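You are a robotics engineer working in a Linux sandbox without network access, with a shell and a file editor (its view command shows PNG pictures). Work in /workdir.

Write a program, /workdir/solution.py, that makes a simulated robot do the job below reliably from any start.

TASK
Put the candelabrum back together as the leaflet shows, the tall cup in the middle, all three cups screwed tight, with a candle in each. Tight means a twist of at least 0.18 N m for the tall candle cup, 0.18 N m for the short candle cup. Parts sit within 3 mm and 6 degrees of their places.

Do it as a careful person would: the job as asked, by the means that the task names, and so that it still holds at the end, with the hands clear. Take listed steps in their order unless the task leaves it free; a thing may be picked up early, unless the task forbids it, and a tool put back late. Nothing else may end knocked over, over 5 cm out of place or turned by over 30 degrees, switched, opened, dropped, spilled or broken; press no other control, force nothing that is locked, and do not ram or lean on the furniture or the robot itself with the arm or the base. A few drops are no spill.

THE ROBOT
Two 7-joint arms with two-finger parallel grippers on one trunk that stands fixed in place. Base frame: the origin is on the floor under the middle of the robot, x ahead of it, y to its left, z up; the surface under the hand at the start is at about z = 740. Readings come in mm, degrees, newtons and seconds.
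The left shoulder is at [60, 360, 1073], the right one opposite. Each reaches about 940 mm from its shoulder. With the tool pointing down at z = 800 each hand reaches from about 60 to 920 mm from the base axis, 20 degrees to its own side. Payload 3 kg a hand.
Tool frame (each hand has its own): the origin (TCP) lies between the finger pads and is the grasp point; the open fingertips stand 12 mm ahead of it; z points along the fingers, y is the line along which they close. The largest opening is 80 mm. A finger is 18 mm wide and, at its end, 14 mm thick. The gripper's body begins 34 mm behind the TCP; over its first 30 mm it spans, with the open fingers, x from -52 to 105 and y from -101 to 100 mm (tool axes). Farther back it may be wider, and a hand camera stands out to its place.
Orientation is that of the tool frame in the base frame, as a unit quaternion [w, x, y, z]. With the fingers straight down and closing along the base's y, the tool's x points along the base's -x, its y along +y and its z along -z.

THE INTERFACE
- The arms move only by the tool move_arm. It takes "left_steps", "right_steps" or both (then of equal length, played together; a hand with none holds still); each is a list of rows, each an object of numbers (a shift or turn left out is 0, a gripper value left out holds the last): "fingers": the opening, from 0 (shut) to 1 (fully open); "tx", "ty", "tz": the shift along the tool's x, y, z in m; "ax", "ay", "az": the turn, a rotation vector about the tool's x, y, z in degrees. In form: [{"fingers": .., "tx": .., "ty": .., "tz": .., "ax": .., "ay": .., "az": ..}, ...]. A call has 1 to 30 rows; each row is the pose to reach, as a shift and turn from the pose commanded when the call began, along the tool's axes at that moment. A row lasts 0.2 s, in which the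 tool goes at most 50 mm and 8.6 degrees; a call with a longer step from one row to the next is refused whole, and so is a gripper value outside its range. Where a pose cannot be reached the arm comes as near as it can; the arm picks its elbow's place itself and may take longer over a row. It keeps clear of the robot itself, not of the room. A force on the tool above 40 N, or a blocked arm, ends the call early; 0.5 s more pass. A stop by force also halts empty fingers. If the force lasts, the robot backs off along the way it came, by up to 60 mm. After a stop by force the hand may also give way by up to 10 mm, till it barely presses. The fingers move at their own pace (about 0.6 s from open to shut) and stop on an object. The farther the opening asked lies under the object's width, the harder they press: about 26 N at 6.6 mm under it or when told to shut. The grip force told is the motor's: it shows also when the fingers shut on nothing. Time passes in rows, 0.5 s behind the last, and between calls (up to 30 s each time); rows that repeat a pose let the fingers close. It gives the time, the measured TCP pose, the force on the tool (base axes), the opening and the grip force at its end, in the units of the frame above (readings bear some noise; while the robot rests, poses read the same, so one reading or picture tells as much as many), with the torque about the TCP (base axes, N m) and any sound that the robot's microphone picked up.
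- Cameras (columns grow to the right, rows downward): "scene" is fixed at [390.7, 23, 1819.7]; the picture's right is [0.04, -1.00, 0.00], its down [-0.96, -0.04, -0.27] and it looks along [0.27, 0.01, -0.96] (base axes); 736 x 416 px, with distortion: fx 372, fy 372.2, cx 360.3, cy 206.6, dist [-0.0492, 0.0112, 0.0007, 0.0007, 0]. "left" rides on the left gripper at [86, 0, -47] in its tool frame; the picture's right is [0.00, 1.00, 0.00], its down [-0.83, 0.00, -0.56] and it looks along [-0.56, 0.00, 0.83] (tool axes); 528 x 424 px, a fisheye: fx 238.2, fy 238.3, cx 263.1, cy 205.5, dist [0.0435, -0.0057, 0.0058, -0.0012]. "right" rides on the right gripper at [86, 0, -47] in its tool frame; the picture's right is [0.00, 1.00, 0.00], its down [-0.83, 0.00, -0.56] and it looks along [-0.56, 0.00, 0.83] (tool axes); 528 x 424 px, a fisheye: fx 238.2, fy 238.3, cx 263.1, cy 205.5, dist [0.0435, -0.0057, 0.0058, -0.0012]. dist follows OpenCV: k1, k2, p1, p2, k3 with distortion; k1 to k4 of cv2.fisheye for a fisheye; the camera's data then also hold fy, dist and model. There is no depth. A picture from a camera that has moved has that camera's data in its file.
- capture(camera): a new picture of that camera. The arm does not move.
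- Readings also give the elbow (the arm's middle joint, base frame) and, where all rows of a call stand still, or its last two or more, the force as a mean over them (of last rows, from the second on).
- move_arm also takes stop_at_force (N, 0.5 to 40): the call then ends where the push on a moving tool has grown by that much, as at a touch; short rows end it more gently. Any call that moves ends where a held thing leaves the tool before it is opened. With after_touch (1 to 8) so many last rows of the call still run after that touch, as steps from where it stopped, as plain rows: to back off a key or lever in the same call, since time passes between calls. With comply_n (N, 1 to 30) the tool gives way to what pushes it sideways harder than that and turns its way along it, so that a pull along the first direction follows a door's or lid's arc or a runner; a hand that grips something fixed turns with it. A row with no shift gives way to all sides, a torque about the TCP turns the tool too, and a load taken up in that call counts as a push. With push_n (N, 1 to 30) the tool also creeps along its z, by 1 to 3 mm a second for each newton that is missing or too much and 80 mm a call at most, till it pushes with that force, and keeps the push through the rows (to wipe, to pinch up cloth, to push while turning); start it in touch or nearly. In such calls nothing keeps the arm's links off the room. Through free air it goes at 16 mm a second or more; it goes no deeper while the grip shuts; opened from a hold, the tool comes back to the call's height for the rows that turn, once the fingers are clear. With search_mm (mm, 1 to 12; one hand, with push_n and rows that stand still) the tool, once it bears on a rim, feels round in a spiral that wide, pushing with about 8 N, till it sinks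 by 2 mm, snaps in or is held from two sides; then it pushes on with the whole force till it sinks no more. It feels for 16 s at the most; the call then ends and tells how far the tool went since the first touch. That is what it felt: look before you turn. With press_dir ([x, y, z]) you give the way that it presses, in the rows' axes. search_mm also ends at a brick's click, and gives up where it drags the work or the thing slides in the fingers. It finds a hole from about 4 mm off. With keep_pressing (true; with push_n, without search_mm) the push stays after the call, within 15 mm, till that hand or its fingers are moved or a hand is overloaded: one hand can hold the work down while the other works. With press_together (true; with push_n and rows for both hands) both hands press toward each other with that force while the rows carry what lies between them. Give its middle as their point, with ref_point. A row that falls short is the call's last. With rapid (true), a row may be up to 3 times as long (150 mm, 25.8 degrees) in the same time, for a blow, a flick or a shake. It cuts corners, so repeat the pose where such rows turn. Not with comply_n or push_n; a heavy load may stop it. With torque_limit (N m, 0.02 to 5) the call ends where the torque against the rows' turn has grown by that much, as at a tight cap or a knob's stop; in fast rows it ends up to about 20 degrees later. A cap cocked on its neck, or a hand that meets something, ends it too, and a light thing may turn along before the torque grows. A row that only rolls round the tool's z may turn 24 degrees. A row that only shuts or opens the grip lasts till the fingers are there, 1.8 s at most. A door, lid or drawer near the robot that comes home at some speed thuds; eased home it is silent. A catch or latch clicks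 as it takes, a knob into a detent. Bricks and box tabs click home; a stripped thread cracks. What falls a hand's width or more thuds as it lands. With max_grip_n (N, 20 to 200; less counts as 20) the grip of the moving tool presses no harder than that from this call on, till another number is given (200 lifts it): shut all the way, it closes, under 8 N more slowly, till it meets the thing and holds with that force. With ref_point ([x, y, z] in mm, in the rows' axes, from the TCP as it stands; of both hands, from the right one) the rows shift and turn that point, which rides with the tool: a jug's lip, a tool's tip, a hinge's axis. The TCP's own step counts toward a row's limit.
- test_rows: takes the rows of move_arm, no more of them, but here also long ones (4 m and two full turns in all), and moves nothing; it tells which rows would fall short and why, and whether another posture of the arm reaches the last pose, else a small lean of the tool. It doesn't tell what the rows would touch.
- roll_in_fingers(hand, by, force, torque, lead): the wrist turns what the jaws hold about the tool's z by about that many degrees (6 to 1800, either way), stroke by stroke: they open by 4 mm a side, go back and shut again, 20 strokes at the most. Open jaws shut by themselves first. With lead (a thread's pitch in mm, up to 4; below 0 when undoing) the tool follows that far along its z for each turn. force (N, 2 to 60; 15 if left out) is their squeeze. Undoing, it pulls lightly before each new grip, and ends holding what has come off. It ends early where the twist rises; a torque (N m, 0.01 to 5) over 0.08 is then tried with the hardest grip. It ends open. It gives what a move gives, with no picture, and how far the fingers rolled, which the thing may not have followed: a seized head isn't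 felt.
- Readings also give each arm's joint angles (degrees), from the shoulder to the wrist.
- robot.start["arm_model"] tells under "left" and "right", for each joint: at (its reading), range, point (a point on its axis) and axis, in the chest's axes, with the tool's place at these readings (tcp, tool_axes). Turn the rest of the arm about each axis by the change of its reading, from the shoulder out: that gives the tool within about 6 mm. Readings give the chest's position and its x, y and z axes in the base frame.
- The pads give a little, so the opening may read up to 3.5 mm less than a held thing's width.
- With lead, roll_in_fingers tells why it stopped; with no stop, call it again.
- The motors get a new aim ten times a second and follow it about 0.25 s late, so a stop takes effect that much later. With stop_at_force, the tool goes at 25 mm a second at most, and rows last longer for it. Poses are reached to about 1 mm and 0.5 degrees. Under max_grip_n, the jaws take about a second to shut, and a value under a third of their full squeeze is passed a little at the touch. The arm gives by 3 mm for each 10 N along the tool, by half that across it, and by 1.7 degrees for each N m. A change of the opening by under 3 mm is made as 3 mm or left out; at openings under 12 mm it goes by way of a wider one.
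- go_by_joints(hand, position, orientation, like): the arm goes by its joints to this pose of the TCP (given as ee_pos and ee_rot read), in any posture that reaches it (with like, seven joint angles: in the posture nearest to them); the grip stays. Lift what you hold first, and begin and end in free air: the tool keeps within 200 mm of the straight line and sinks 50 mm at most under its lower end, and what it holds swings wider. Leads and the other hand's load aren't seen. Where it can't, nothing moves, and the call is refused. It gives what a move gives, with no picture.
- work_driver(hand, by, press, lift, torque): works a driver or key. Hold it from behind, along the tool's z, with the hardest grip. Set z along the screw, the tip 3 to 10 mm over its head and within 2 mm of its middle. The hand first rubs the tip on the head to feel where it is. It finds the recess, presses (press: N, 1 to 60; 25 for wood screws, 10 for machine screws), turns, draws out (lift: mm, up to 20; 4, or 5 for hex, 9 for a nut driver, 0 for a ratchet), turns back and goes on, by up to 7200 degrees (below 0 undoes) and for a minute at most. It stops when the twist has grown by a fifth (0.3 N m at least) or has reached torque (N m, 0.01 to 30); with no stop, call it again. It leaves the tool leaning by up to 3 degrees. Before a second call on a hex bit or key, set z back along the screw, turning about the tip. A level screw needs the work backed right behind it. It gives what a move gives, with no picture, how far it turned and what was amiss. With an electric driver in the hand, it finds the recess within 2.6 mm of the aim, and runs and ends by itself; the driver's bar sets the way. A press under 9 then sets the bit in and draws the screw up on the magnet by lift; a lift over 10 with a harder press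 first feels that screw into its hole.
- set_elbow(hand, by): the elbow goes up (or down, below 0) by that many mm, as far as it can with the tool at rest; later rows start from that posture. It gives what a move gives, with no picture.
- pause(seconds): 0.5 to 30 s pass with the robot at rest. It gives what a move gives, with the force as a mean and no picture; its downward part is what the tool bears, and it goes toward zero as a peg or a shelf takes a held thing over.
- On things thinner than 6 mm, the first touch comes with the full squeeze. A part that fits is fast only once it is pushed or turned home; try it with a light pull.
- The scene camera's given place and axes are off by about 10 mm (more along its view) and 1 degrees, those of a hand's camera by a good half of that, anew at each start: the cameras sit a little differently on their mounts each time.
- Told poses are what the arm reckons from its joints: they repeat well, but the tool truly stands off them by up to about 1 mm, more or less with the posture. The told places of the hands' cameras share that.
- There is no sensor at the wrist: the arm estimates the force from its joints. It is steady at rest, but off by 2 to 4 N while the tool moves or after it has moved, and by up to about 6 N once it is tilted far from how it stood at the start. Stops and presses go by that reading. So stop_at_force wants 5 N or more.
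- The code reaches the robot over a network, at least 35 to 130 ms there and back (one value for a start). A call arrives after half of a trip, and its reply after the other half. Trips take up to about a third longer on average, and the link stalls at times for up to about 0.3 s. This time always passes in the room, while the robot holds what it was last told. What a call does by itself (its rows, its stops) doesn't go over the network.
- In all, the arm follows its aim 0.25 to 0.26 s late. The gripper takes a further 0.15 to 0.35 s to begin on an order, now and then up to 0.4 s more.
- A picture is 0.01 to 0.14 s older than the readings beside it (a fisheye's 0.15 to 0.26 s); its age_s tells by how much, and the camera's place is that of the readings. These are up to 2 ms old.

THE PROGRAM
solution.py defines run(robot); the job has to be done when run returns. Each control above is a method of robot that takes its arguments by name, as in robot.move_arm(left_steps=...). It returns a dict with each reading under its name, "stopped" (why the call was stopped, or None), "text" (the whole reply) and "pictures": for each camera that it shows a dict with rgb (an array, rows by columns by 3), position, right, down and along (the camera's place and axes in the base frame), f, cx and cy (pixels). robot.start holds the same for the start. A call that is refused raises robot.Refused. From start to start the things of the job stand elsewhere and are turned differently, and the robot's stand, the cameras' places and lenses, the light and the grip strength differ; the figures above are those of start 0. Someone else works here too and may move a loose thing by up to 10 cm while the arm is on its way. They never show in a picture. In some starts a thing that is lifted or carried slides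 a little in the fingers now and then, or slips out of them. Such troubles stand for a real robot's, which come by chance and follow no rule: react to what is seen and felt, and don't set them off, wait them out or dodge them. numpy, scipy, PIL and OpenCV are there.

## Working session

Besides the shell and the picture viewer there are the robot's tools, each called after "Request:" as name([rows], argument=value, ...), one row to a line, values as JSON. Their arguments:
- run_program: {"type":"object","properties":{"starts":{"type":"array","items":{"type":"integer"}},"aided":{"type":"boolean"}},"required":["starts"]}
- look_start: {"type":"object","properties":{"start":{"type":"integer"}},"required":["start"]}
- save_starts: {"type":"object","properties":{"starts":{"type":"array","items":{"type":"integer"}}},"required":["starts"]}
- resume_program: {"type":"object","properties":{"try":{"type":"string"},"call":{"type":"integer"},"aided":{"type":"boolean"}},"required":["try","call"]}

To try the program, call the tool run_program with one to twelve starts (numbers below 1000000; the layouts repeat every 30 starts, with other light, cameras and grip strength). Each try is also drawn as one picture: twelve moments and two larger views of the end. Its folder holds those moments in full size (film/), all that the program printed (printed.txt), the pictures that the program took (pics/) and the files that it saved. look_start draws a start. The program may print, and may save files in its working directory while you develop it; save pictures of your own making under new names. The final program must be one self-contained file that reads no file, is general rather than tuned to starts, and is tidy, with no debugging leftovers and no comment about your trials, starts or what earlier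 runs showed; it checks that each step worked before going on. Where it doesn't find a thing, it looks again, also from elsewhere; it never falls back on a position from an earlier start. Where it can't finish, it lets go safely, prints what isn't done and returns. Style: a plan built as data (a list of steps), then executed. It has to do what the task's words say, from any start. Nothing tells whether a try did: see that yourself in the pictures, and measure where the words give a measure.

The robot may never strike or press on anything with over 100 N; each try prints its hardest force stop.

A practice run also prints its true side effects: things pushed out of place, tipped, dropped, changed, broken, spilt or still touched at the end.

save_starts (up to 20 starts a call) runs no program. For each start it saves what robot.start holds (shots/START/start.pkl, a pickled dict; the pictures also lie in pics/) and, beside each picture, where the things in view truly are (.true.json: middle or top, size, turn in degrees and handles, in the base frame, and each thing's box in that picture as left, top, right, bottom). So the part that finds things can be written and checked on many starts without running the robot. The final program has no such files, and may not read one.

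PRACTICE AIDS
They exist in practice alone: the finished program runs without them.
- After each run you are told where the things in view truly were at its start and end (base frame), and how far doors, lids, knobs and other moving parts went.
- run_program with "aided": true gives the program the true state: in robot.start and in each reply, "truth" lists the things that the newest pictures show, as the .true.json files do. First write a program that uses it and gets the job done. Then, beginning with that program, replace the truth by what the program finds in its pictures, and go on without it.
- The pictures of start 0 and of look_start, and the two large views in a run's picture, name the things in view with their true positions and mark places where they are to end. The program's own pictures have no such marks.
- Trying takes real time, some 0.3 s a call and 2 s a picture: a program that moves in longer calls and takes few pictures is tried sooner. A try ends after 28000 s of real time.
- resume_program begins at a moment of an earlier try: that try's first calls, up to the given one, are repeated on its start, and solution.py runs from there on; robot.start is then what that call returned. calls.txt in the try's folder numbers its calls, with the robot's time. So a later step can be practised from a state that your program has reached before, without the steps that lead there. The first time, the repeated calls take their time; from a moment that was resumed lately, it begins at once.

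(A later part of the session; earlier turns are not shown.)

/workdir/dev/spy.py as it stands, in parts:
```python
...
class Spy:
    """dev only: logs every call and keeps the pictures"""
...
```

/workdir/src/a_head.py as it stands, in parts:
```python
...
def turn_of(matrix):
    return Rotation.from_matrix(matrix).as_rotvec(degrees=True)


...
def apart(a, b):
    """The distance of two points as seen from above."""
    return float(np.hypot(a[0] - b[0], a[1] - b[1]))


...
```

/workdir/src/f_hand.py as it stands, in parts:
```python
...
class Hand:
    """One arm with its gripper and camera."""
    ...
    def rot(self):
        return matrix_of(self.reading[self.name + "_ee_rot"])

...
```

```bash
cd /workdir && cat dev/fake.py dev/spy.py dev/build.py dev/why.py dev/t8.py dev/lib0.py dev/mont.py dev/summ.py dev/tv.py dev/tr.py; ls runs shots | head -80
```

```text
# kinematic dry run of the planner
import sys; sys.path.insert(0,'/workdir/dev')
from tv import *
import os
S=src()
np.set_printoptions(precision=1,suppress=True)
def quat(R): return np.roll(Rotation.from_matrix(R).as_quat(),1).tolist()
class Fake:
    class Refused(Exception): pass
    def __init__(s,st):
        s.start=pickle.load(open(f'/workdir/shots/{st}/start.pkl','rb')); s.t=0; s.n=0; s.resets=0; s.worst=(99,); s.J=None
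        s.arm={h:S.Arm(h,s.start) for h in S.HANDS}; s.q={h:np.array(s.start[h+'_joint angles']) for h in S.HANDS}
        s.p={h:np.array(s.start[h+'_ee_pos']) for h in S.HANDS}; s.R={h:qmat(s.start[h+'_ee_rot']) for h in S.HANDS}; s.w={h:80. for h in S.HANDS}
    def reply(s,stop=None):
        s.n+=1; r={'stopped':stop,'t':s.t}
        for h in S.HANDS: r.update({h+'_ee_pos':s.p[h].tolist(),h+'_ee_rot':quat(s.R[h]),h+'_joint angles':s.q[h].tolist(),h+'_gripper_width':s.w[h]})
        return r
    def move_arm(s,left_steps=None,right_steps=None,**kw):
        h='left' if left_steps else 'right'; rows=left_steps or right_steps; assert len(rows)<=30
        p0,R0=s.p[h],s.R[h]; s.t+=0.5; A=s.arm[h]; hand=getattr(s.J,h)
        for r in rows:
            p=p0+R0@np.array([r.get(k,0) for k in('tx','ty','tz')])*1000; R=R0@S.turn([r.get(k,0) for k in('ax','ay','az')])
            d=np.linalg.norm(p-s.p[h]); assert d<=50 and np.linalg.norm(S.turn_of(R.T@s.R[h]))<8.6
            s.t+=max(0.2,d/25 if 'stop_at_force' in kw else 0); s.p[h],s.R[h]=p,R
            yaw=S.yaw_of(np.cross(R[:,1],S.UP)); pose=np.r_[p,yaw,np.degrees(np.arctan2(R[:,2]@S.heading(yaw),-R[2,2]))]
            s.q[h]=A.follow(A.follow(s.q[h],pose),pose)
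            lim=np.array(s.start['arm_model'][h]['range']); m=min((s.q[h]-lim[:,0]).min(),(lim[:,1]-s.q[h]).min())
            if m<0: print('   JOINT LIMIT',h,s.q[h],pose)
            if s.J.room:
                B=A.link_balls(s.q[h][None])[0]; pts,ax,_,_=A.chain(s.q[h][None])
                g=(np.minimum(s.J.room.distance(B[:,:3]),S.distance_to([c for q in s.J.standing() for c in S.columns(q)],B[:,:3]))-B[:,3])
                if g.min()<s.worst[0]: s.worst=(round(g.min()),int(g.argmin()),pose.round().tolist())
            if 'fingers' in r:
                s.w[h]=r['fingers']*80
                if r['fingers']==0:
                    s.t+=1; s.w[h]=min(s.J.which('loose'),key=lambda q:np.linalg.norm(q.at((0,0,q.kind.grip))-p)).kind.width
        return s.reply()
    def go_by_joints(s,hand,position,orientation,like): s.q[hand]=np.array(like); s.t+=1.5; s.resets+=1; return s.reply()
    def roll_in_fingers(s,**kw): s.t+=80; return s.reply('torque asked')
class Generic:
    wall=555.; edge=None
    def distance(s,p): return np.minimum(np.minimum(s.wall-p[...,1],0.9*(960-p[...,0]+0.42*(p[...,2]-740))),np.maximum(900-p[...,0],p[...,2]-775))
    def lookup(s,_,p): return np.minimum(np.minimum(s.wall-p[...,1],p[...,0]-335),np.minimum(p[...,1]+290,900-p[...,0]))
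S.note_sighting=lambda *a:None; S.calibrate=lambda *a:None
class Dry(S.Job):
    def survey(s):
        for h in (s.right,s.left):
            for pose in S.outlooks(h): s.travel(h,pose)
        T=s.T
        for p in s.parts[:-1]:
            t=next(t for t in T if t.kind is p.kind); T.remove(t); s.put(p,t)
        f=f'/workdir/out/room{s.st}.pkl'
        if os.path.exists(f): s.room=S.Room.__new__(S.Room); s.room.__dict__.update(pickle.load(open(f,'rb')))
        else: s.room=Generic(); s.room.wall=max(555,max(p.pos[1]+60 for p in s.parts))
    def look(s,h): s.pics+=1
    def hiding(s,*a): pass
    def refit(s,p,*a): return p,1
    def aim(s,v,side): t=s.topmost(side); return t.at((0,0,t.kind.height))
    def check_hold(s,*a): pass
    def is_seated(s,*a): return True
    def pick(s,h,p,g): s.log.append(f"{h.name[0].upper()}:{p.kind.name.split()[0][:4]}"+(f"/{g[4]:.0f}" if abs(g[4])>1 else '')); super().pick(h,p,g)
    def carry_base(s,h,g): s.log.append(f"->{(g-s.base.pos)[:2]}"); super().carry_base(h,g)
    def put_down(s,h): s.log.append('v'); super().put_down(h)
def dry(st,seed=None):
    r=Fake(st); J=r.J=Dry(r); J.T=true_parts(S,truth(st)); J.st=st; J.log=[]; J.pics=0; t0=time.time()
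    if seed is not None:
        rng=np.random.default_rng(seed*100+st)
        for p in [J.T[0],*rng.choice(J.T[1:],3,replace=False)]:
            for _ in range(50):
                q=S.replace(p,pos=p.pos+rng.uniform(40,100)*S.heading(rng.uniform(0,360)))
                if all(S.gap_between(q,o)>10 for o in J.T if o is not p) and 370<q.pos[0]<860 and -250<q.pos[1]<480: p.pos=q.pos; break
    try: J.work(); res='ok'
    except S.Failed as e: res=f'FAILED {e} at {J.to_do[0]}'
    J.stand_back()
    print(st,res,f't={r.t:.0f} calls={r.n} pics={J.pics} resets={r.resets} cpu={time.time()-t0:.0f} worst={r.worst} swing={J.swing:.0f}\n    ',' '.join(J.log),flush=True)
if __name__=='__main__':
    seed=int(os.environ['SEED']) if 'SEED' in os.environ else None
    for st in map(int,sys.argv[1:]): dry(st,seed)
import pickle, json, os, sys, time
class Spy:
    """dev only: logs every call and keeps the pictures"""
    def __init__(s,robot):
        s.r=robot; s.start=robot.start; s.Refused=robot.Refused; s.n=0; s.last=dict(robot.start); s.T=time.time()
        if 'arm_model' in robot.start: pickle.dump({k:v for k,v in robot.start.items() if k!='pictures'},open('start.pkl','wb'))
    def __getattr__(s,name):
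        def f(**kw):
            r=getattr(s.r,name)(**kw); s.n+=1; s.last.update(r)
            rec={k:v for k,v in r.items() if k not in('pictures','text','arm_model','chest position','chest axes')}
            rec['text']=[l for l in r['text'].split('\n') if not l.startswith(('left','right','chest','t:','stops so','truth'))][:4]
            rec.update(n=s.n,call=name,real=round(time.time()-s.T),kw={k:(v if not k.endswith('steps') else [len(v),v[-1]]) for k,v in kw.items()})
            with open('trace.jsonl','a') as o: o.write(json.dumps(rec,default=lambda x:np.asarray(x).tolist())+'\n')
            if name=='capture' and kw['camera']!='scene':
                h=kw['camera']
                pickle.dump({'pic':r['pictures'][h],'hand':h,'pos':s.last[h+'_ee_pos'],'rot':s.last[h+'_ee_rot'],'opening':s.last[h+'_gripper_width'],'truth':r.get('truth')},open(f'v{s.n:04d}.pkl','wb'))
            return r
        return f
import glob,sys
files=sorted(glob.glob('/workdir/src/*.py'))+sys.argv[1:]
open('/workdir/solution.py','w').write(''.join(open(f).read() for f in files).rstrip('\n')+'\n')
import sys; sys.path.insert(0,'/workdir/dev')
from fake import *
def setup(st):
    r=Fake(st); J=r.J=Dry(r); J.T=true_parts(S,truth(st)); J.st=st; J.log=[]; J.pics=0; J.survey(); return J
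def culprit(J,h,pose,opening,parts,target=None):
    q,ok=h.arm.solve(pose[None])
    if not ok[0]: return (-100,'reach '+str(q[0].round()))
    tips=S.finger_balls(opening); B=np.vstack([tips,S.PALM_BALLS]); M=pose[:3]+B[:,:3]@S.tool_axes(pose).T; L=h.arm.link_balls(q)[0]
    M=np.vstack([M,L[:,:3]]); R=np.r_[B[:,3],L[:,3]]; names=['tip']*len(tips)+[f'palm{tuple(int(v) for v in b[:3])}' for b in S.PALM_BALLS]+[f'link{i}' for i in range(len(L))]
    out=[]
    for p in parts: d=S.distance_to(S.columns(p),M)-R; out.append((round(d.min()),p.kind.name,names[d.argmin()]))
    d=J.room.distance(M)-R; out.append((round(d.min()),'room',names[d.argmin()],M[d.argmin()].round().tolist()))
    d=(M[:,2]-740-R)[len(tips):]; out.append((round(d.min()),'table',names[len(tips)+d.argmin()]))
    if target:
        d=(S.distance_to(S.columns(target),M)-R)[len(tips):]+2
        if d.min()<0: out.append((round(d.min())-20,'target',names[len(tips)+d.argmin()]))
    return min(out)
def why(J,p,pitches=S.PITCHES,hands=None):
    print(J.st,p.kind.name,p.middle,'yaw',round(S.yaw_of(p.rot[:,0])),'base',J.base.pos)
    for h in hands or [J.left]:
      for pitch in pitches:
        res=[(min((culprit(J,h,S.raised(g,l),p.kind.width+16,J.standing(p),p) for l in (0,40)),key=lambda c:c[0]),g[3]) for g in S.grasp_poses(p,pitch)]
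        b=max(res,key=lambda e:e[0][0]); print('   ',h.name,pitch,round(b[1]),b[0])
if __name__=='__main__':
    k=getattr(S,sys.argv[1])
    for st in map(int,sys.argv[2:]):
        J=setup(st); why(J,next(p for p in J.parts if p.kind is k),*([S.TIPPING_PITCHES,J.hands] if k is S.TALL_CUP else []))
# identification on recorded surveys
import sys; sys.path.insert(0,'/workdir/dev')
from tv import *
S=src()
np.set_printoptions(precision=2,suppress=True)
class R: pass
def surveyed(st,verbose=True):
    r=R(); r.start=pickle.load(open(f'/workdir/shots/{st}/start.pkl','rb'))
    J=S.Job(r); J.travel=lambda *a,**k:None
    for h,ks in ((J.right,range(5)),(J.left,range(6,13))):
        it=iter([loadview(S,h.eye,f'009_start{st}',f's{k}') for k in ks]); h.look=it.__next__
    t0=time.time(); J.survey(); T=truth(st)
    out=[]
    for p in J.parts[:-1]:
        t=min(T,key=lambda t:S.apart(t['centre'],p.middle))
        ok=t['name'].endswith(p.kind.name) and p.state=='loose' and (t['tilt']<45)==(p.rot[2,2]>0.9)
        out.append(f"{S.apart(t['centre'],p.middle):.1f}"+('' if ok else f'!!{p.kind.name}/{p.state}/{t["name"]}'))
    if verbose: print(st,f'{time.time()-t0:.0f}s',' '.join(out),J.left.eye.fix,J.right.eye.fix,flush=True)
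    return J
if __name__=='__main__':
  for st in list(map(int,sys.argv[1:])) or STARTS:
    J=surveyed(st); R_=J.room
    pickle.dump({k:v for k,v in R_.__dict__.items()},open(f'/workdir/out/room{st}.pkl','wb'))
import numpy as np, cv2, pickle, time, os
from scipy.spatial.transform import Rotation as Rot
def qmat(q): return Rot.from_quat([q[1],q[2],q[3],q[0]]).as_matrix()
def mquat(R):
    x,y,z,w=Rot.from_matrix(R).as_quat(); return [float(w),float(x),float(y),float(z)]
def rv(v): return Rot.from_rotvec(np.radians(v)).as_matrix()
DOWN=np.diag([-1.,1.,-1.])
def down(yaw=0,pitch=0): return rv([0,0,yaw])@rv([0,-pitch,0])@DOWN
class Bot:
    def __init__(s,robot):
        s.r=robot; s.last=robot.start
        s.cmd={h:s.meas(h) for h in('left','right')}
    def meas(s,h): return np.array(s.last[h+'_ee_pos'],float),qmat(s.last[h+'_ee_rot'])
    def rows(s,h,poses,fingers=None):
        p0,R0=s.cmd[h]; out=[]
        for p,R in poses:
            t=R0.T@(p-p0)/1000; a=np.degrees(Rot.from_matrix(R0.T@R).as_rotvec())
            d=dict(tx=t[0],ty=t[1],tz=t[2],ax=a[0],ay=a[1],az=a[2])
            if fingers is not None: d['fingers']=fingers
            out.append({k:float(v) for k,v in d.items()})
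        return out
    def go(s,h,p,R=None,fingers=None,step=45,astep=8,**kw):
        p=np.array(p,float); p0,R0=s.cmd[h]; R=R0 if R is None else R
        w=Rot.from_matrix(R0.T@R).as_rotvec()
        n=max(1,int(np.ceil(max(np.linalg.norm(p-p0)/step,np.degrees(np.linalg.norm(w))/astep))))
        poses=[(p0+(p-p0)*k/n,R0@Rot.from_rotvec(w*k/n).as_matrix()) for k in range(1,n+1)]
        while poses:
            ch,poses=poses[:20],poses[20:]
            s.last=s.r.move_arm(**{h+'_steps':s.rows(h,ch,fingers)},**kw)
            if s.last['stopped']:
                s.cmd[h]=s.meas(h); break
            s.cmd[h]=ch[-1]
        return s.last
    def cap(s,h,name=None):
        r=s.r.capture(camera=h); p=r['pictures'][h]
        if name: pickle.dump({'pic':p,'read':{k:v for k,v in r.items() if k not in('pictures',)}},open(name+'.pkl','wb'))
        return p
def brief(b,h,tag=''):
    r=b.last
    extra=[l[:150] for l in r['text'].split('\n') if not l.startswith(('left','right','chest','t:','stops so'))]
    print(tag,'t',r['t'],'pos',r[h+'_ee_pos'],'F',r[h+'_ft_force'],'T',r[h+'_ft_torque'],'w',r[h+'_gripper_width'],r[h+'_gripper_force'],extra)
def sync(b,h): b.cmd[h]=b.meas(h)
def grip(b,h,f,**kw):
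    b.last=b.r.move_arm(**{h+'_steps':[{'fingers':f}]},**kw); return b.last
def tr(r,name): return [t for t in r['truth'] if t['name']==name]
def show(b,names=None):
    r=b.r.capture(camera='scene')
    for t in r['truth']:
        if names is None or t['name'] in names: print('   ',t['name'],t['centre'],t['yaw'],t['tilt'],t['foot_top_z'],{k:v for k,v in t.items() if k not in('name','centre','size','yaw','tilt','foot_top_z','box')} or '')

def where(b,h,name,near):
    r=b.r.capture(camera=h)
    c=tr(r,name)
    if not c: c=tr(b.r.capture(camera='scene'),name)
    return min(c,key=lambda t:np.hypot(*(np.array(t['centre'][:2])-near)))
def fine(b,h,p):
    b.go(h,p); e=np.array(p)-b.meas(h)[0]; b.go(h,b.cmd[h][0]+e)
def pick(b,h,name,xy,zg,w,yaw,zs=1000):
    p=b.cmd[h][0]; xy=np.array(xy,float)
    b.go(h,[p[0],p[1],max(zs,p[2])]); b.go(h,[*xy,zs],down(yaw),fingers=min(1,(w+20)/80))
    while True:
        b.go(h,[*xy,zg+45]); t=where(b,h,name,xy); n=np.array(t['centre'][:2])
        if np.hypot(*(n-xy))<2: break
        print('moved',n); xy=n
    b.go(h,[*xy,zg],step=15); grip(b,h,0); brief(b,h,'grip '+name)
    b.go(h,[*xy,zs]); sync(b,h)
def search(b,h,n=6,mm=3):
    b.last=b.r.move_arm(**{h+'_steps':[{}]*3},push_n=n,search_mm=mm); sync(b,h); brief(b,h,'search')
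def thread(b,h,name,xy,ztop,bottom,zend,w,yaw,zs=1000):
    b.go(h,[*xy,zs],down(yaw))
    fine(b,h,[*xy,ztop+bottom+4])
    for k in range(4):
        p=b.cmd[h][0]
        b.go(h,[p[0],p[1],zend],step=4,stop_at_force=6); brief(b,h,'insert')
        if not b.last['stopped'] or b.meas(h)[0][2]<zend+4: break
        search(b,h)
        if b.meas(h)[0][2]<zend+4: break
def release(b,h,name,w,zs=1000):
    grip(b,h,min(1,(w+16)/80)); brief(b,h,'open')
    p=b.cmd[h][0]
    b.go(h,[p[0],p[1],p[2]+40]); r=b.r.capture(camera=h)
    print([ (t['name'],t['centre'],t['yaw'],t['tilt'],t['foot_top_z']) for t in r['truth'] if t['name'] in(name,'marble base','cross arm')])
    b.go(h,[p[0],p[1],zs]); sync(b,h)
def roll(b,h,**kw):
    T=time.time()
    b.last=b.r.roll_in_fingers(hand=h,**kw); sync(b,h); brief(b,h,'roll'); print('   real',time.time()-T,b.last['stopped'],b.last[h+'_joint angles'])
def tell(b,names):
    print([ (t['name'],t['centre'],t['yaw'],t['tilt'],t['foot_top_z']) for t in b.last['truth'] if t['name'] in names and t['centre'][2]>800])
import pickle,cv2,glob,numpy as np,sys
def load(run,n): return pickle.load(open(f'/workdir/runs/{run}/{n}.pkl','rb'))['pic']
def mont(ims,cols,out='/workdir/out/a.png'):
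    h=max(i.shape[0] for i in ims); w=max(i.shape[1] for i in ims)
    rows=(len(ims)+cols-1)//cols
    W=np.zeros((rows*h,cols*w,3),np.uint8)
    for k,i in enumerate(ims): W[k//cols*h:k//cols*h+i.shape[0],k%cols*w:k%cols*w+i.shape[1]]=i
    cv2.imwrite(out,W)
def crop(p,box=None,s=1,label=None):
    im=p['rgb'][:,:,::-1]
    if box: im=im[box[1]:box[3],box[0]:box[2]]
    im=cv2.resize(np.ascontiguousarray(im[::-1,::-1]),None,fx=s,fy=s,interpolation=cv2.INTER_CUBIC)
    if label: cv2.putText(im,label,(4,14),0,0.5,(0,255,255),1)
    return im
import json,pickle,numpy as np
def truth(i):
    seen=[]
    for c in ['scene','left','right']:
        for t in json.load(open(f'/workdir/shots/{i}/pics/000_{c}.true.json'))['things']:
            if not any(s['name']==t['name'] and s['centre']==t['centre'] for s in seen): seen.append(t)
    return seen
if __name__=='__main__':
  for i in range(30):
    s=pickle.load(open(f'shots/{i}/start.pkl','rb'))
    print('==',i,s['left_ee_pos'],s['right_ee_pos'],s['chest position'],s['pictures']['scene']['position'])
    for t in sorted(truth(i),key=lambda t:t['name']):
        print('  ',t['name'],t['centre'],t['size'],t['yaw'],t['tilt'],t['foot_top_z'],{k:v for k,v in t.items() if k not in('name','centre','size','yaw','tilt','foot_top_z','box')} or '')
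import sys,pickle,json,glob,time; sys.path.insert(0,'/workdir/dev')
from mont import mont
from summ import truth
def src(*names):
    g={'__name__':'sol'}
    import types; m=types.ModuleType('sol'); sys.modules['sol']=m
    for f in sorted(glob.glob('/workdir/src/*.py')):
        if not names or f.split('/')[-1][0] in names: exec(compile(open(f).read(),f,'exec'),m.__dict__)
    return m
import numpy as np,cv2
from scipy.spatial.transform import Rotation
def qmat(q): return Rotation.from_quat([q[1],q[2],q[3],q[0]]).as_matrix()
def loadview(S,eye,run,n,h=None,opening=80):
    p=pickle.load(open(f'/workdir/runs/{run}/{n}.pkl','rb'))['pic']
    A=np.array([p[k] for k in('right','down','along')]).T
    M=np.array([[0,1,0],[-0.8263,0,-0.5632],[-0.5632,0,0.8263]]).T
    R=A@M.T
    return S.View(eye,p,np.array(p['position'])-R@[86,0,-47],R,opening)
def survey(S,st):
    eyes={h:S.Eye() for h in('left','right')}
    V={'right':[loadview(S,eyes['right'],f'009_start{st}',f's{k}','right') for k in range(5)],'left':[loadview(S,eyes['left'],f'009_start{st}',f's{k}','left') for k in range(6,13)]}
    for h in V: eyes[h].tint=np.median([v.table_tint() for v in V[h]],0)
    return eyes,V
STARTS=[1,3,7,9,11,12,15,16,20,25,26,29]
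def overlay(S,v,parts,z=4,pad=14,label='',centre=None,size=None):
    px=np.vstack([v.project(p.at(p.kind.points)) for p in parts]); c=(px.min(0)+px.max(0))/2
    size=size or (px.max(0)-px.min(0)).max()+2*pad
    z=z if z>0 else -z/size
    M=np.array([[-z,0,z*(c[0]+size/2)],[0,-z,z*(c[1]+size/2)]])
    im=cv2.warpAffine(np.ascontiguousarray(v.rgb[...,::-1]).astype(np.uint8),M,(int(size*z),int(size*z)),flags=cv2.INTER_CUBIC)
    for p in parts:
        P,N,off,cl=S.measure(v,p,2)
        for q,o,k in zip(v.project(P),off,cl):
            u=M@[q[0],q[1],1]; cv2.circle(im,(int(u[0]*16),int(u[1]*16)),16,(0,255,0) if k>0.5 and abs(o)<1 else (255,0,255),-1,cv2.LINE_AA,4)
    cv2.putText(im,label,(4,14),0,0.45,(0,255,255),1)
    return im
def true_parts(S,T):
    K={k.name:k for k in S.INVENTORY}; K['dinner candle']=S.CANDLE
    out=[]
    for t in T:
        k=K.get(t['name'])
        if k: out.append(S.resting(k,t['centre'],t['yaw']+(180 if t['tilt']>45 else 0),85 if t['tilt']>45 else 0))
    return out
import json,sys,pickle; sys.path.insert(0,'/workdir/dev')
from tv import *
def trace(run): return [json.loads(l) for l in open(f'/workdir/runs/{run}/trace.jsonl')]
runs:
003_start0
004_start0
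005_start0
006_start0
007_start0
008_start0
009_start1
009_start11
009_start12
009_start15
009_start16
009_start20
009_start25
009_start26
009_start29
009_start3
009_start7
009_start9
010_start0
010_start1
010_start9
011_start0
011_start1
012_start0

shots:
0
1
10
11
12
13
14
15
16
17
18
19
2
20
21
22
23
24
25
26
27
28
29
3
4
5
6
7
8
9
```

```bash
cd /workdir && cat > dev/run_spy.py <<'EOF'


def _log(*a):
    with open('log.txt','a') as o: print(f"[{_SPY.n} t={_SPY.last['t']:.0f}]",*a,file=o)
def _d(x):
    if isinstance(x,Part): return f"{x.kind.name}@{np.round(x.pos,1).tolist()}"
    if isinstance(x,Hand): return x.name
    if isinstance(x,np.ndarray): return str(np.round(x,1).tolist())
    if isinstance(x,View): return 'view'
    if isinstance(x,tuple): return '('+' '.join(map(_d,x))+')'
    if isinstance(x,float): return f'{x:.2f}'
    return str(x)[:60]
def _wrap(cls,name,before=True):
    f=getattr(cls,name)
    def g(s,*a,**k):
        if before: _log(name,*map(_d,a))
        try: r=f(s,*a,**k)
        except Exception as e:
            _log('  !!',name,type(e).__name__,e); raise
        if not before: _log('  ',name,*map(_d,a),'->',_d(r))
        return r
    setattr(cls,name,g)
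for _n in ('pick','put_down','carry_base','mount','tighten','move_base'): _wrap(Job,_n)
for _n in ('aim','is_seated'): _wrap(Job,_n,False)
_wrap(Hand,'lower',False)
_put=Job.put
def _put2(s,part,seen):
    if part.state=='lost' or apart(part.middle,seen.middle)>1.5: _log('   put',part.state,_d(part),'->',_d(seen),np.round(seen.rot[:,2],2))
    _put(s,part,seen)
Job.put=_put2
_ch=Job.check_hold
def _ch2(s,hand,view):
    a=hand.hold; _ch(s,hand,view)
    if hand.hold is not a: _log('   hold changed',_d(a),_d(hand.hold),np.round(turn_of(hand.hold.rot@a.rot.T),1))
Job.check_hold=_ch2
_look=Hand.look
def _look2(s):
    v=_look(s); J=_JOB[0]
    pickle.dump({'fix':s.eye.fix,'tint':s.eye.tint,'parts':[(p.kind.name,p.pos,p.rot,p.state) for p in J.parts],'swing':J.swing,
                 'hold':s.held and (s.held.kind.name,s.hold.pos,s.hold.rot)},open(f's{_SPY.n:04d}.pkl','wb'))
    return v
Hand.look=_look2
_JOB=[]
_init=Job.__init__
def _init2(s,r): _init(s,r); _JOB.append(s)
Job.__init__=_init2
_survey=Job.survey
def _survey2(s):
    _survey(s); pickle.dump(dict(s.room.__dict__),open('room.pkl','wb')); _log('surveyed',np.round(s.left.eye.fix,2),np.round(s.right.eye.fix,2))
Job.survey=_survey2
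_run=run
def run(robot):
    global _SPY
    _SPY=Spy(robot)
    try: _run(_SPY)
    except Exception:
        import traceback; print(traceback.format_exc()[-1200:])
    print('calls',_SPY.n,'t',_SPY.last['t'],'real',round(time.time()-_SPY.T))
EOF
export OMP_NUM_THREADS=1; python dev/build.py dev/spy.py dev/run_spy.py && python -c "import solution"
```

```text
(no output)
```

Request:
run_program(starts=[0,2,5,9], aided=true)

```text
start 0: the program ran to its end; ended at 667 s after 296 calls; force stops 1, the hardest at 40 N; side effects: none; picture: runs/013_start0/film.png
truly, at the start (base frame, mm): marble base middle [529.0, 154.0, 829.0], turned -101.0 degrees; bell foot middle [536.0, 308.0, 750.0], turned -102.0 degrees; fluted stem middle [433.0, 300.0, 760.0], turned 19.0 degrees; ruby glass ball middle [597.0, 389.0, 754.0], turned 13.0 degrees; beaded collar middle [797.0, 141.0, 745.0], turned 75.0 degrees; cross arm middle [769.0, 448.0, 753.0], turned 54.0 degrees; spool neck middle [657.0, 98.0, 749.0], turned 124.0 degrees; drip pan middle [641.0, 26.0, 745.0], turned -176.0 degrees; dinner candle middle [642.0, -32.0, 773.0], turned -163.0 degrees; drip pan middle [807.0, 51.0, 745.0], turned 31.0 degrees; dinner candle middle [592.0, -122.0, 773.0], turned -100.0 degrees; drip pan middle [558.0, -25.0, 745.0], turned -67.0 degrees; dinner candle middle [889.0, -207.0, 773.0], turned -148.0 degrees; tall candle cup middle [700.0, 219.0, 755.0], turned -158.0 degrees; short candle cup middle [733.0, 61.0, 758.0], turned -122.0 degrees; short candle cup middle [623.0, -181.0, 758.0], turned -133.0 degrees
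truly, at the end (base frame, mm): marble base middle [528.0, 154.0, 829.0], turned -102.0 degrees; bell foot middle [528.0, 154.0, 785.0], turned -112.0 degrees; fluted stem middle [528.0, 154.0, 815.0], turned 9.0 degrees; ruby glass ball middle [528.0, 154.0, 849.0], turned 4.0 degrees; beaded collar middle [528.0, 154.0, 868.0], turned 65.0 degrees; cross arm middle [528.0, 154.0, 886.0], turned 65.0 degrees; spool neck middle [528.0, 154.0, 894.0], turned 158.0 degrees; drip pan middle [528.0, 154.0, 908.0], turned 173.0 degrees; dinner candle middle [642.0, -32.0, 773.0], turned -163.0 degrees; drip pan middle [564.0, 232.0, 890.0], turned -85.0 degrees; dinner candle middle [592.0, -122.0, 773.0], turned -100.0 degrees; drip pan middle [492.0, 78.0, 890.0], turned 0.0 degrees; dinner candle middle [889.0, -207.0, 773.0], turned -148.0 degrees; tall candle cup middle [528.0, 154.0, 929.0], turned -170.0 degrees; short candle cup middle [572.0, 228.0, 910.0], turned -112.0 degrees; short candle cup middle [623.0, -181.0, 758.0], turned -133.0 degrees
Trying again: the drip pan isn't where it was.
Trying again: the drip pan isn't where it was.
Trying again: the cross arm isn't to be seen.
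Trying again: the cross arm has been turned.
Trying again: the short candle cup isn't at its place.
Gave up: can't find the short candle cup. Not done: put the short candle cup (side); tighten the short candle cup (side); put the short candle cup (side); tighten the short candle cup (side); put the candle (side); put the candle (side); put the candle (middle).
calls 296 t 666.7 real 1653

start 2: the program ran to its end; ended at 596 s after 207 calls; force stops 0; side effects: none; picture: runs/013_start2/film.png
truly, at the start (base frame, mm): marble base middle [660.0, 215.0, 829.0], turned -90.0 degrees; bell foot middle [689.0, 376.0, 750.0], turned 5.0 degrees; fluted stem middle [560.0, 256.0, 760.0], turned 91.0 degrees; ruby glass ball middle [782.0, 485.0, 754.0], turned 169.0 degrees; beaded collar middle [864.0, 134.0, 745.0], turned -127.0 degrees; cross arm middle [481.0, 487.0, 753.0], turned -42.0 degrees; spool neck middle [470.0, 232.0, 749.0], turned -144.0 degrees; drip pan middle [519.0, 154.0, 745.0], turned -51.0 degrees; dinner candle middle [890.0, -199.0, 773.0], turned -164.0 degrees; drip pan middle [782.0, 119.0, 745.0], turned -170.0 degrees; dinner candle middle [757.0, 50.0, 773.0], turned -39.0 degrees; drip pan middle [673.0, -141.0, 745.0], turned -50.0 degrees; dinner candle middle [669.0, -12.0, 773.0], turned 100.0 degrees; tall candle cup middle [783.0, 269.0, 755.0], turned -113.0 degrees; short candle cup middle [590.0, 104.0, 758.0], turned 57.0 degrees; short candle cup middle [513.0, 60.0, 758.0], turned -20.0 degrees
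truly, at the end (base frame, mm): marble base middle [659.0, 213.0, 829.0], turned -100.0 degrees; bell foot middle [659.0, 213.0, 785.0], turned -4.0 degrees; fluted stem middle [659.0, 213.0, 815.0], turned 83.0 degrees; ruby glass ball middle [659.0, 213.0, 849.0], turned 160.0 degrees; beaded collar middle [658.0, 213.0, 868.0], turned -136.0 degrees; cross arm middle [659.0, 213.0, 886.0], turned -39.0 degrees; spool neck middle [659.0, 212.0, 894.0], turned -154.0 degrees; drip pan middle [659.0, 213.0, 908.0], turned -60.0 degrees; dinner candle middle [890.0, -199.0, 773.0], turned -164.0 degrees; drip pan middle [782.0, 119.0, 745.0], turned -170.0 degrees; dinner candle middle [757.0, 50.0, 773.0], turned -39.0 degrees; drip pan middle [725.0, 159.0, 890.0], turned 1.0 degrees; dinner candle middle [669.0, -12.0, 773.0], turned 100.0 degrees; tall candle cup middle [659.0, 213.0, 929.0], turned -158.0 degrees; short candle cup middle [590.0, 104.0, 758.0], turned 57.0 degrees; short candle cup middle [513.0, 60.0, 758.0], turned -20.0 degrees
Trying again: the candle isn't where it was.
Trying again: the candle isn't where it was.
Trying again: the short candle cup isn't where it was.
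Trying again: the cross arm has been turned.
Gave up: no hand can get at the drip pan. Not done: put the drip pan (side); put the short candle cup (side); tighten the short candle cup (side); put the short candle cup (side); tighten the short candle cup (side); put the candle (side); put the candle (side); put the candle (middle).
calls 207 t 596.2 real 1507

start 5: the program ran to its end; ended at 553 s after 218 calls; force stops 0; side effects: none; picture: runs/013_start5/film.png
truly, at the start (base frame, mm): marble base middle [583.0, 273.0, 829.0], turned -168.0 degrees; bell foot middle [687.0, 533.0, 750.0], turned 160.0 degrees; fluted stem middle [564.0, 571.0, 760.0], turned -22.0 degrees; ruby glass ball middle [561.0, 415.0, 754.0], turned 53.0 degrees; beaded collar middle [443.0, 436.0, 745.0], turned -35.0 degrees; cross arm middle [756.0, 372.0, 753.0], turned -119.0 degrees; spool neck middle [439.0, 525.0, 749.0], turned -170.0 degrees; drip pan middle [525.0, -66.0, 745.0], turned -114.0 degrees; dinner candle middle [576.0, 140.0, 773.0], turned -23.0 degrees; drip pan middle [852.0, 14.0, 745.0], turned 128.0 degrees; dinner candle middle [659.0, -29.0, 773.0], turned 126.0 degrees; drip pan middle [750.0, 224.0, 745.0], turned -94.0 degrees; dinner candle middle [787.0, -120.0, 773.0], turned 130.0 degrees; tall candle cup middle [493.0, 22.0, 755.0], turned -43.0 degrees; short candle cup middle [493.0, 141.0, 758.0], turned -152.0 degrees; short candle cup middle [670.0, -117.0, 758.0], turned 138.0 degrees
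truly, at the end (base frame, mm): marble base middle [582.0, 270.0, 829.0], turned -173.0 degrees; bell foot middle [582.0, 270.0, 785.0], turned 145.0 degrees; fluted stem middle [582.0, 270.0, 815.0], turned -36.0 degrees; ruby glass ball middle [581.0, 270.0, 849.0], turned 37.0 degrees; beaded collar middle [581.0, 270.0, 868.0], turned -49.0 degrees; cross arm middle [582.0, 270.0, 886.0], turned -119.0 degrees; spool neck middle [582.0, 270.0, 894.0], turned -169.0 degrees; drip pan middle [540.0, 196.0, 890.0], turned 41.0 degrees; dinner candle middle [576.0, 140.0, 773.0], turned -23.0 degrees; drip pan middle [852.0, 14.0, 745.0], turned 128.0 degrees; dinner candle middle [659.0, -29.0, 773.0], turned 126.0 degrees; drip pan middle [581.0, 270.0, 908.0], turned -94.0 degrees; dinner candle middle [787.0, -120.0, 773.0], turned 130.0 degrees; tall candle cup middle [582.0, 270.0, 929.0], turned -98.0 degrees; short candle cup middle [439.0, 399.0, 758.0], turned -152.0 degrees; short candle cup middle [670.0, -117.0, 758.0], turned 138.0 degrees
Trying again: the bell foot isn't where it was.
Trying again: the drip pan isn't at its place.
Gave up: no hand can get at the drip pan. Not done: put the drip pan (side); put the drip pan (side); put the short candle cup (side); tighten the short candle cup (side); put the short candle cup (side); tighten the short candle cup (side); put the candle (side); put the candle (side); put the candle (middle).
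calls 218 t 552.8 real 1438

start 9: the program ran to its end; ended at 235 s after 116 calls; force stops 0; side effects: none; picture: runs/013_start9/film.png
truly, at the start (base frame, mm): marble base middle [455.0, 275.0, 829.0], turned 23.0 degrees; bell foot middle [768.0, 39.0, 750.0], turned 98.0 degrees; fluted stem middle [596.0, 350.0, 760.0], turned 120.0 degrees; ruby glass ball middle [501.0, 409.0, 754.0], turned -165.0 degrees; beaded collar middle [682.0, 6.0, 745.0], turned 170.0 degrees; cross arm middle [770.0, 426.0, 753.0], turned -80.0 degrees; spool neck middle [467.0, 475.0, 749.0], turned -38.0 degrees; drip pan middle [677.0, 133.0, 745.0], turned -47.0 degrees; dinner candle middle [589.0, 249.0, 773.0], turned 19.0 degrees; drip pan middle [433.0, 80.0, 745.0], turned 81.0 degrees; dinner candle middle [536.0, 43.0, 773.0], turned 178.0 degrees; drip pan middle [577.0, -152.0, 745.0], turned -117.0 degrees; dinner candle middle [786.0, -219.0, 773.0], turned -135.0 degrees; tall candle cup middle [707.0, 269.0, 755.0], turned -86.0 degrees; short candle cup middle [542.0, 130.0, 758.0], turned -102.0 degrees; short candle cup middle [649.0, -68.0, 758.0], turned 165.0 degrees
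truly, at the end (base frame, mm): marble base middle [455.0, 275.0, 829.0], turned 23.0 degrees; bell foot middle [455.0, 274.0, 785.0], turned 101.0 degrees; fluted stem middle [596.0, 350.0, 760.0], turned 120.0 degrees; ruby glass ball middle [501.0, 409.0, 754.0], turned -165.0 degrees; beaded collar middle [682.0, 6.0, 745.0], turned 170.0 degrees; cross arm middle [770.0, 426.0, 753.0], turned -80.0 degrees; spool neck middle [467.0, 475.0, 749.0], turned -38.0 degrees; drip pan middle [677.0, 133.0, 745.0], turned -47.0 degrees; dinner candle middle [589.0, 249.0, 773.0], turned 19.0 degrees; drip pan middle [433.0, 80.0, 745.0], turned 81.0 degrees; dinner candle middle [536.0, 43.0, 773.0], turned 178.0 degrees; drip pan middle [577.0, -152.0, 745.0], turned -117.0 degrees; dinner candle middle [786.0, -219.0, 773.0], turned -135.0 degrees; tall candle cup middle [707.0, 269.0, 755.0], turned -86.0 degrees; short candle cup middle [542.0, 130.0, 758.0], turned -102.0 degrees; short candle cup middle [649.0, -68.0, 758.0], turned 165.0 degrees
Trying again: the drip pan isn't where it was.
Trying again: the drip pan isn't where it was.
Trying again: the bell foot isn't at its place.
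Gave up: can't find the bell foot. Not done: put the bell foot (middle); put the fluted stem (middle); put the ruby glass ball (middle); put the beaded collar (middle); put the cross arm (middle); put the spool neck (middle); put the drip pan (middle); put the tall candle cup (middle); tighten the tall candle cup (middle); put the drip pan (side); put the drip pan (side); put the short candle cup (side); tighten the short candle cup (side); put the short candle cup (side); tighten the short candle cup (side); put the candle (side); put the candle (side); put the candle (middle).
calls 116 t 234.9 real 412
```

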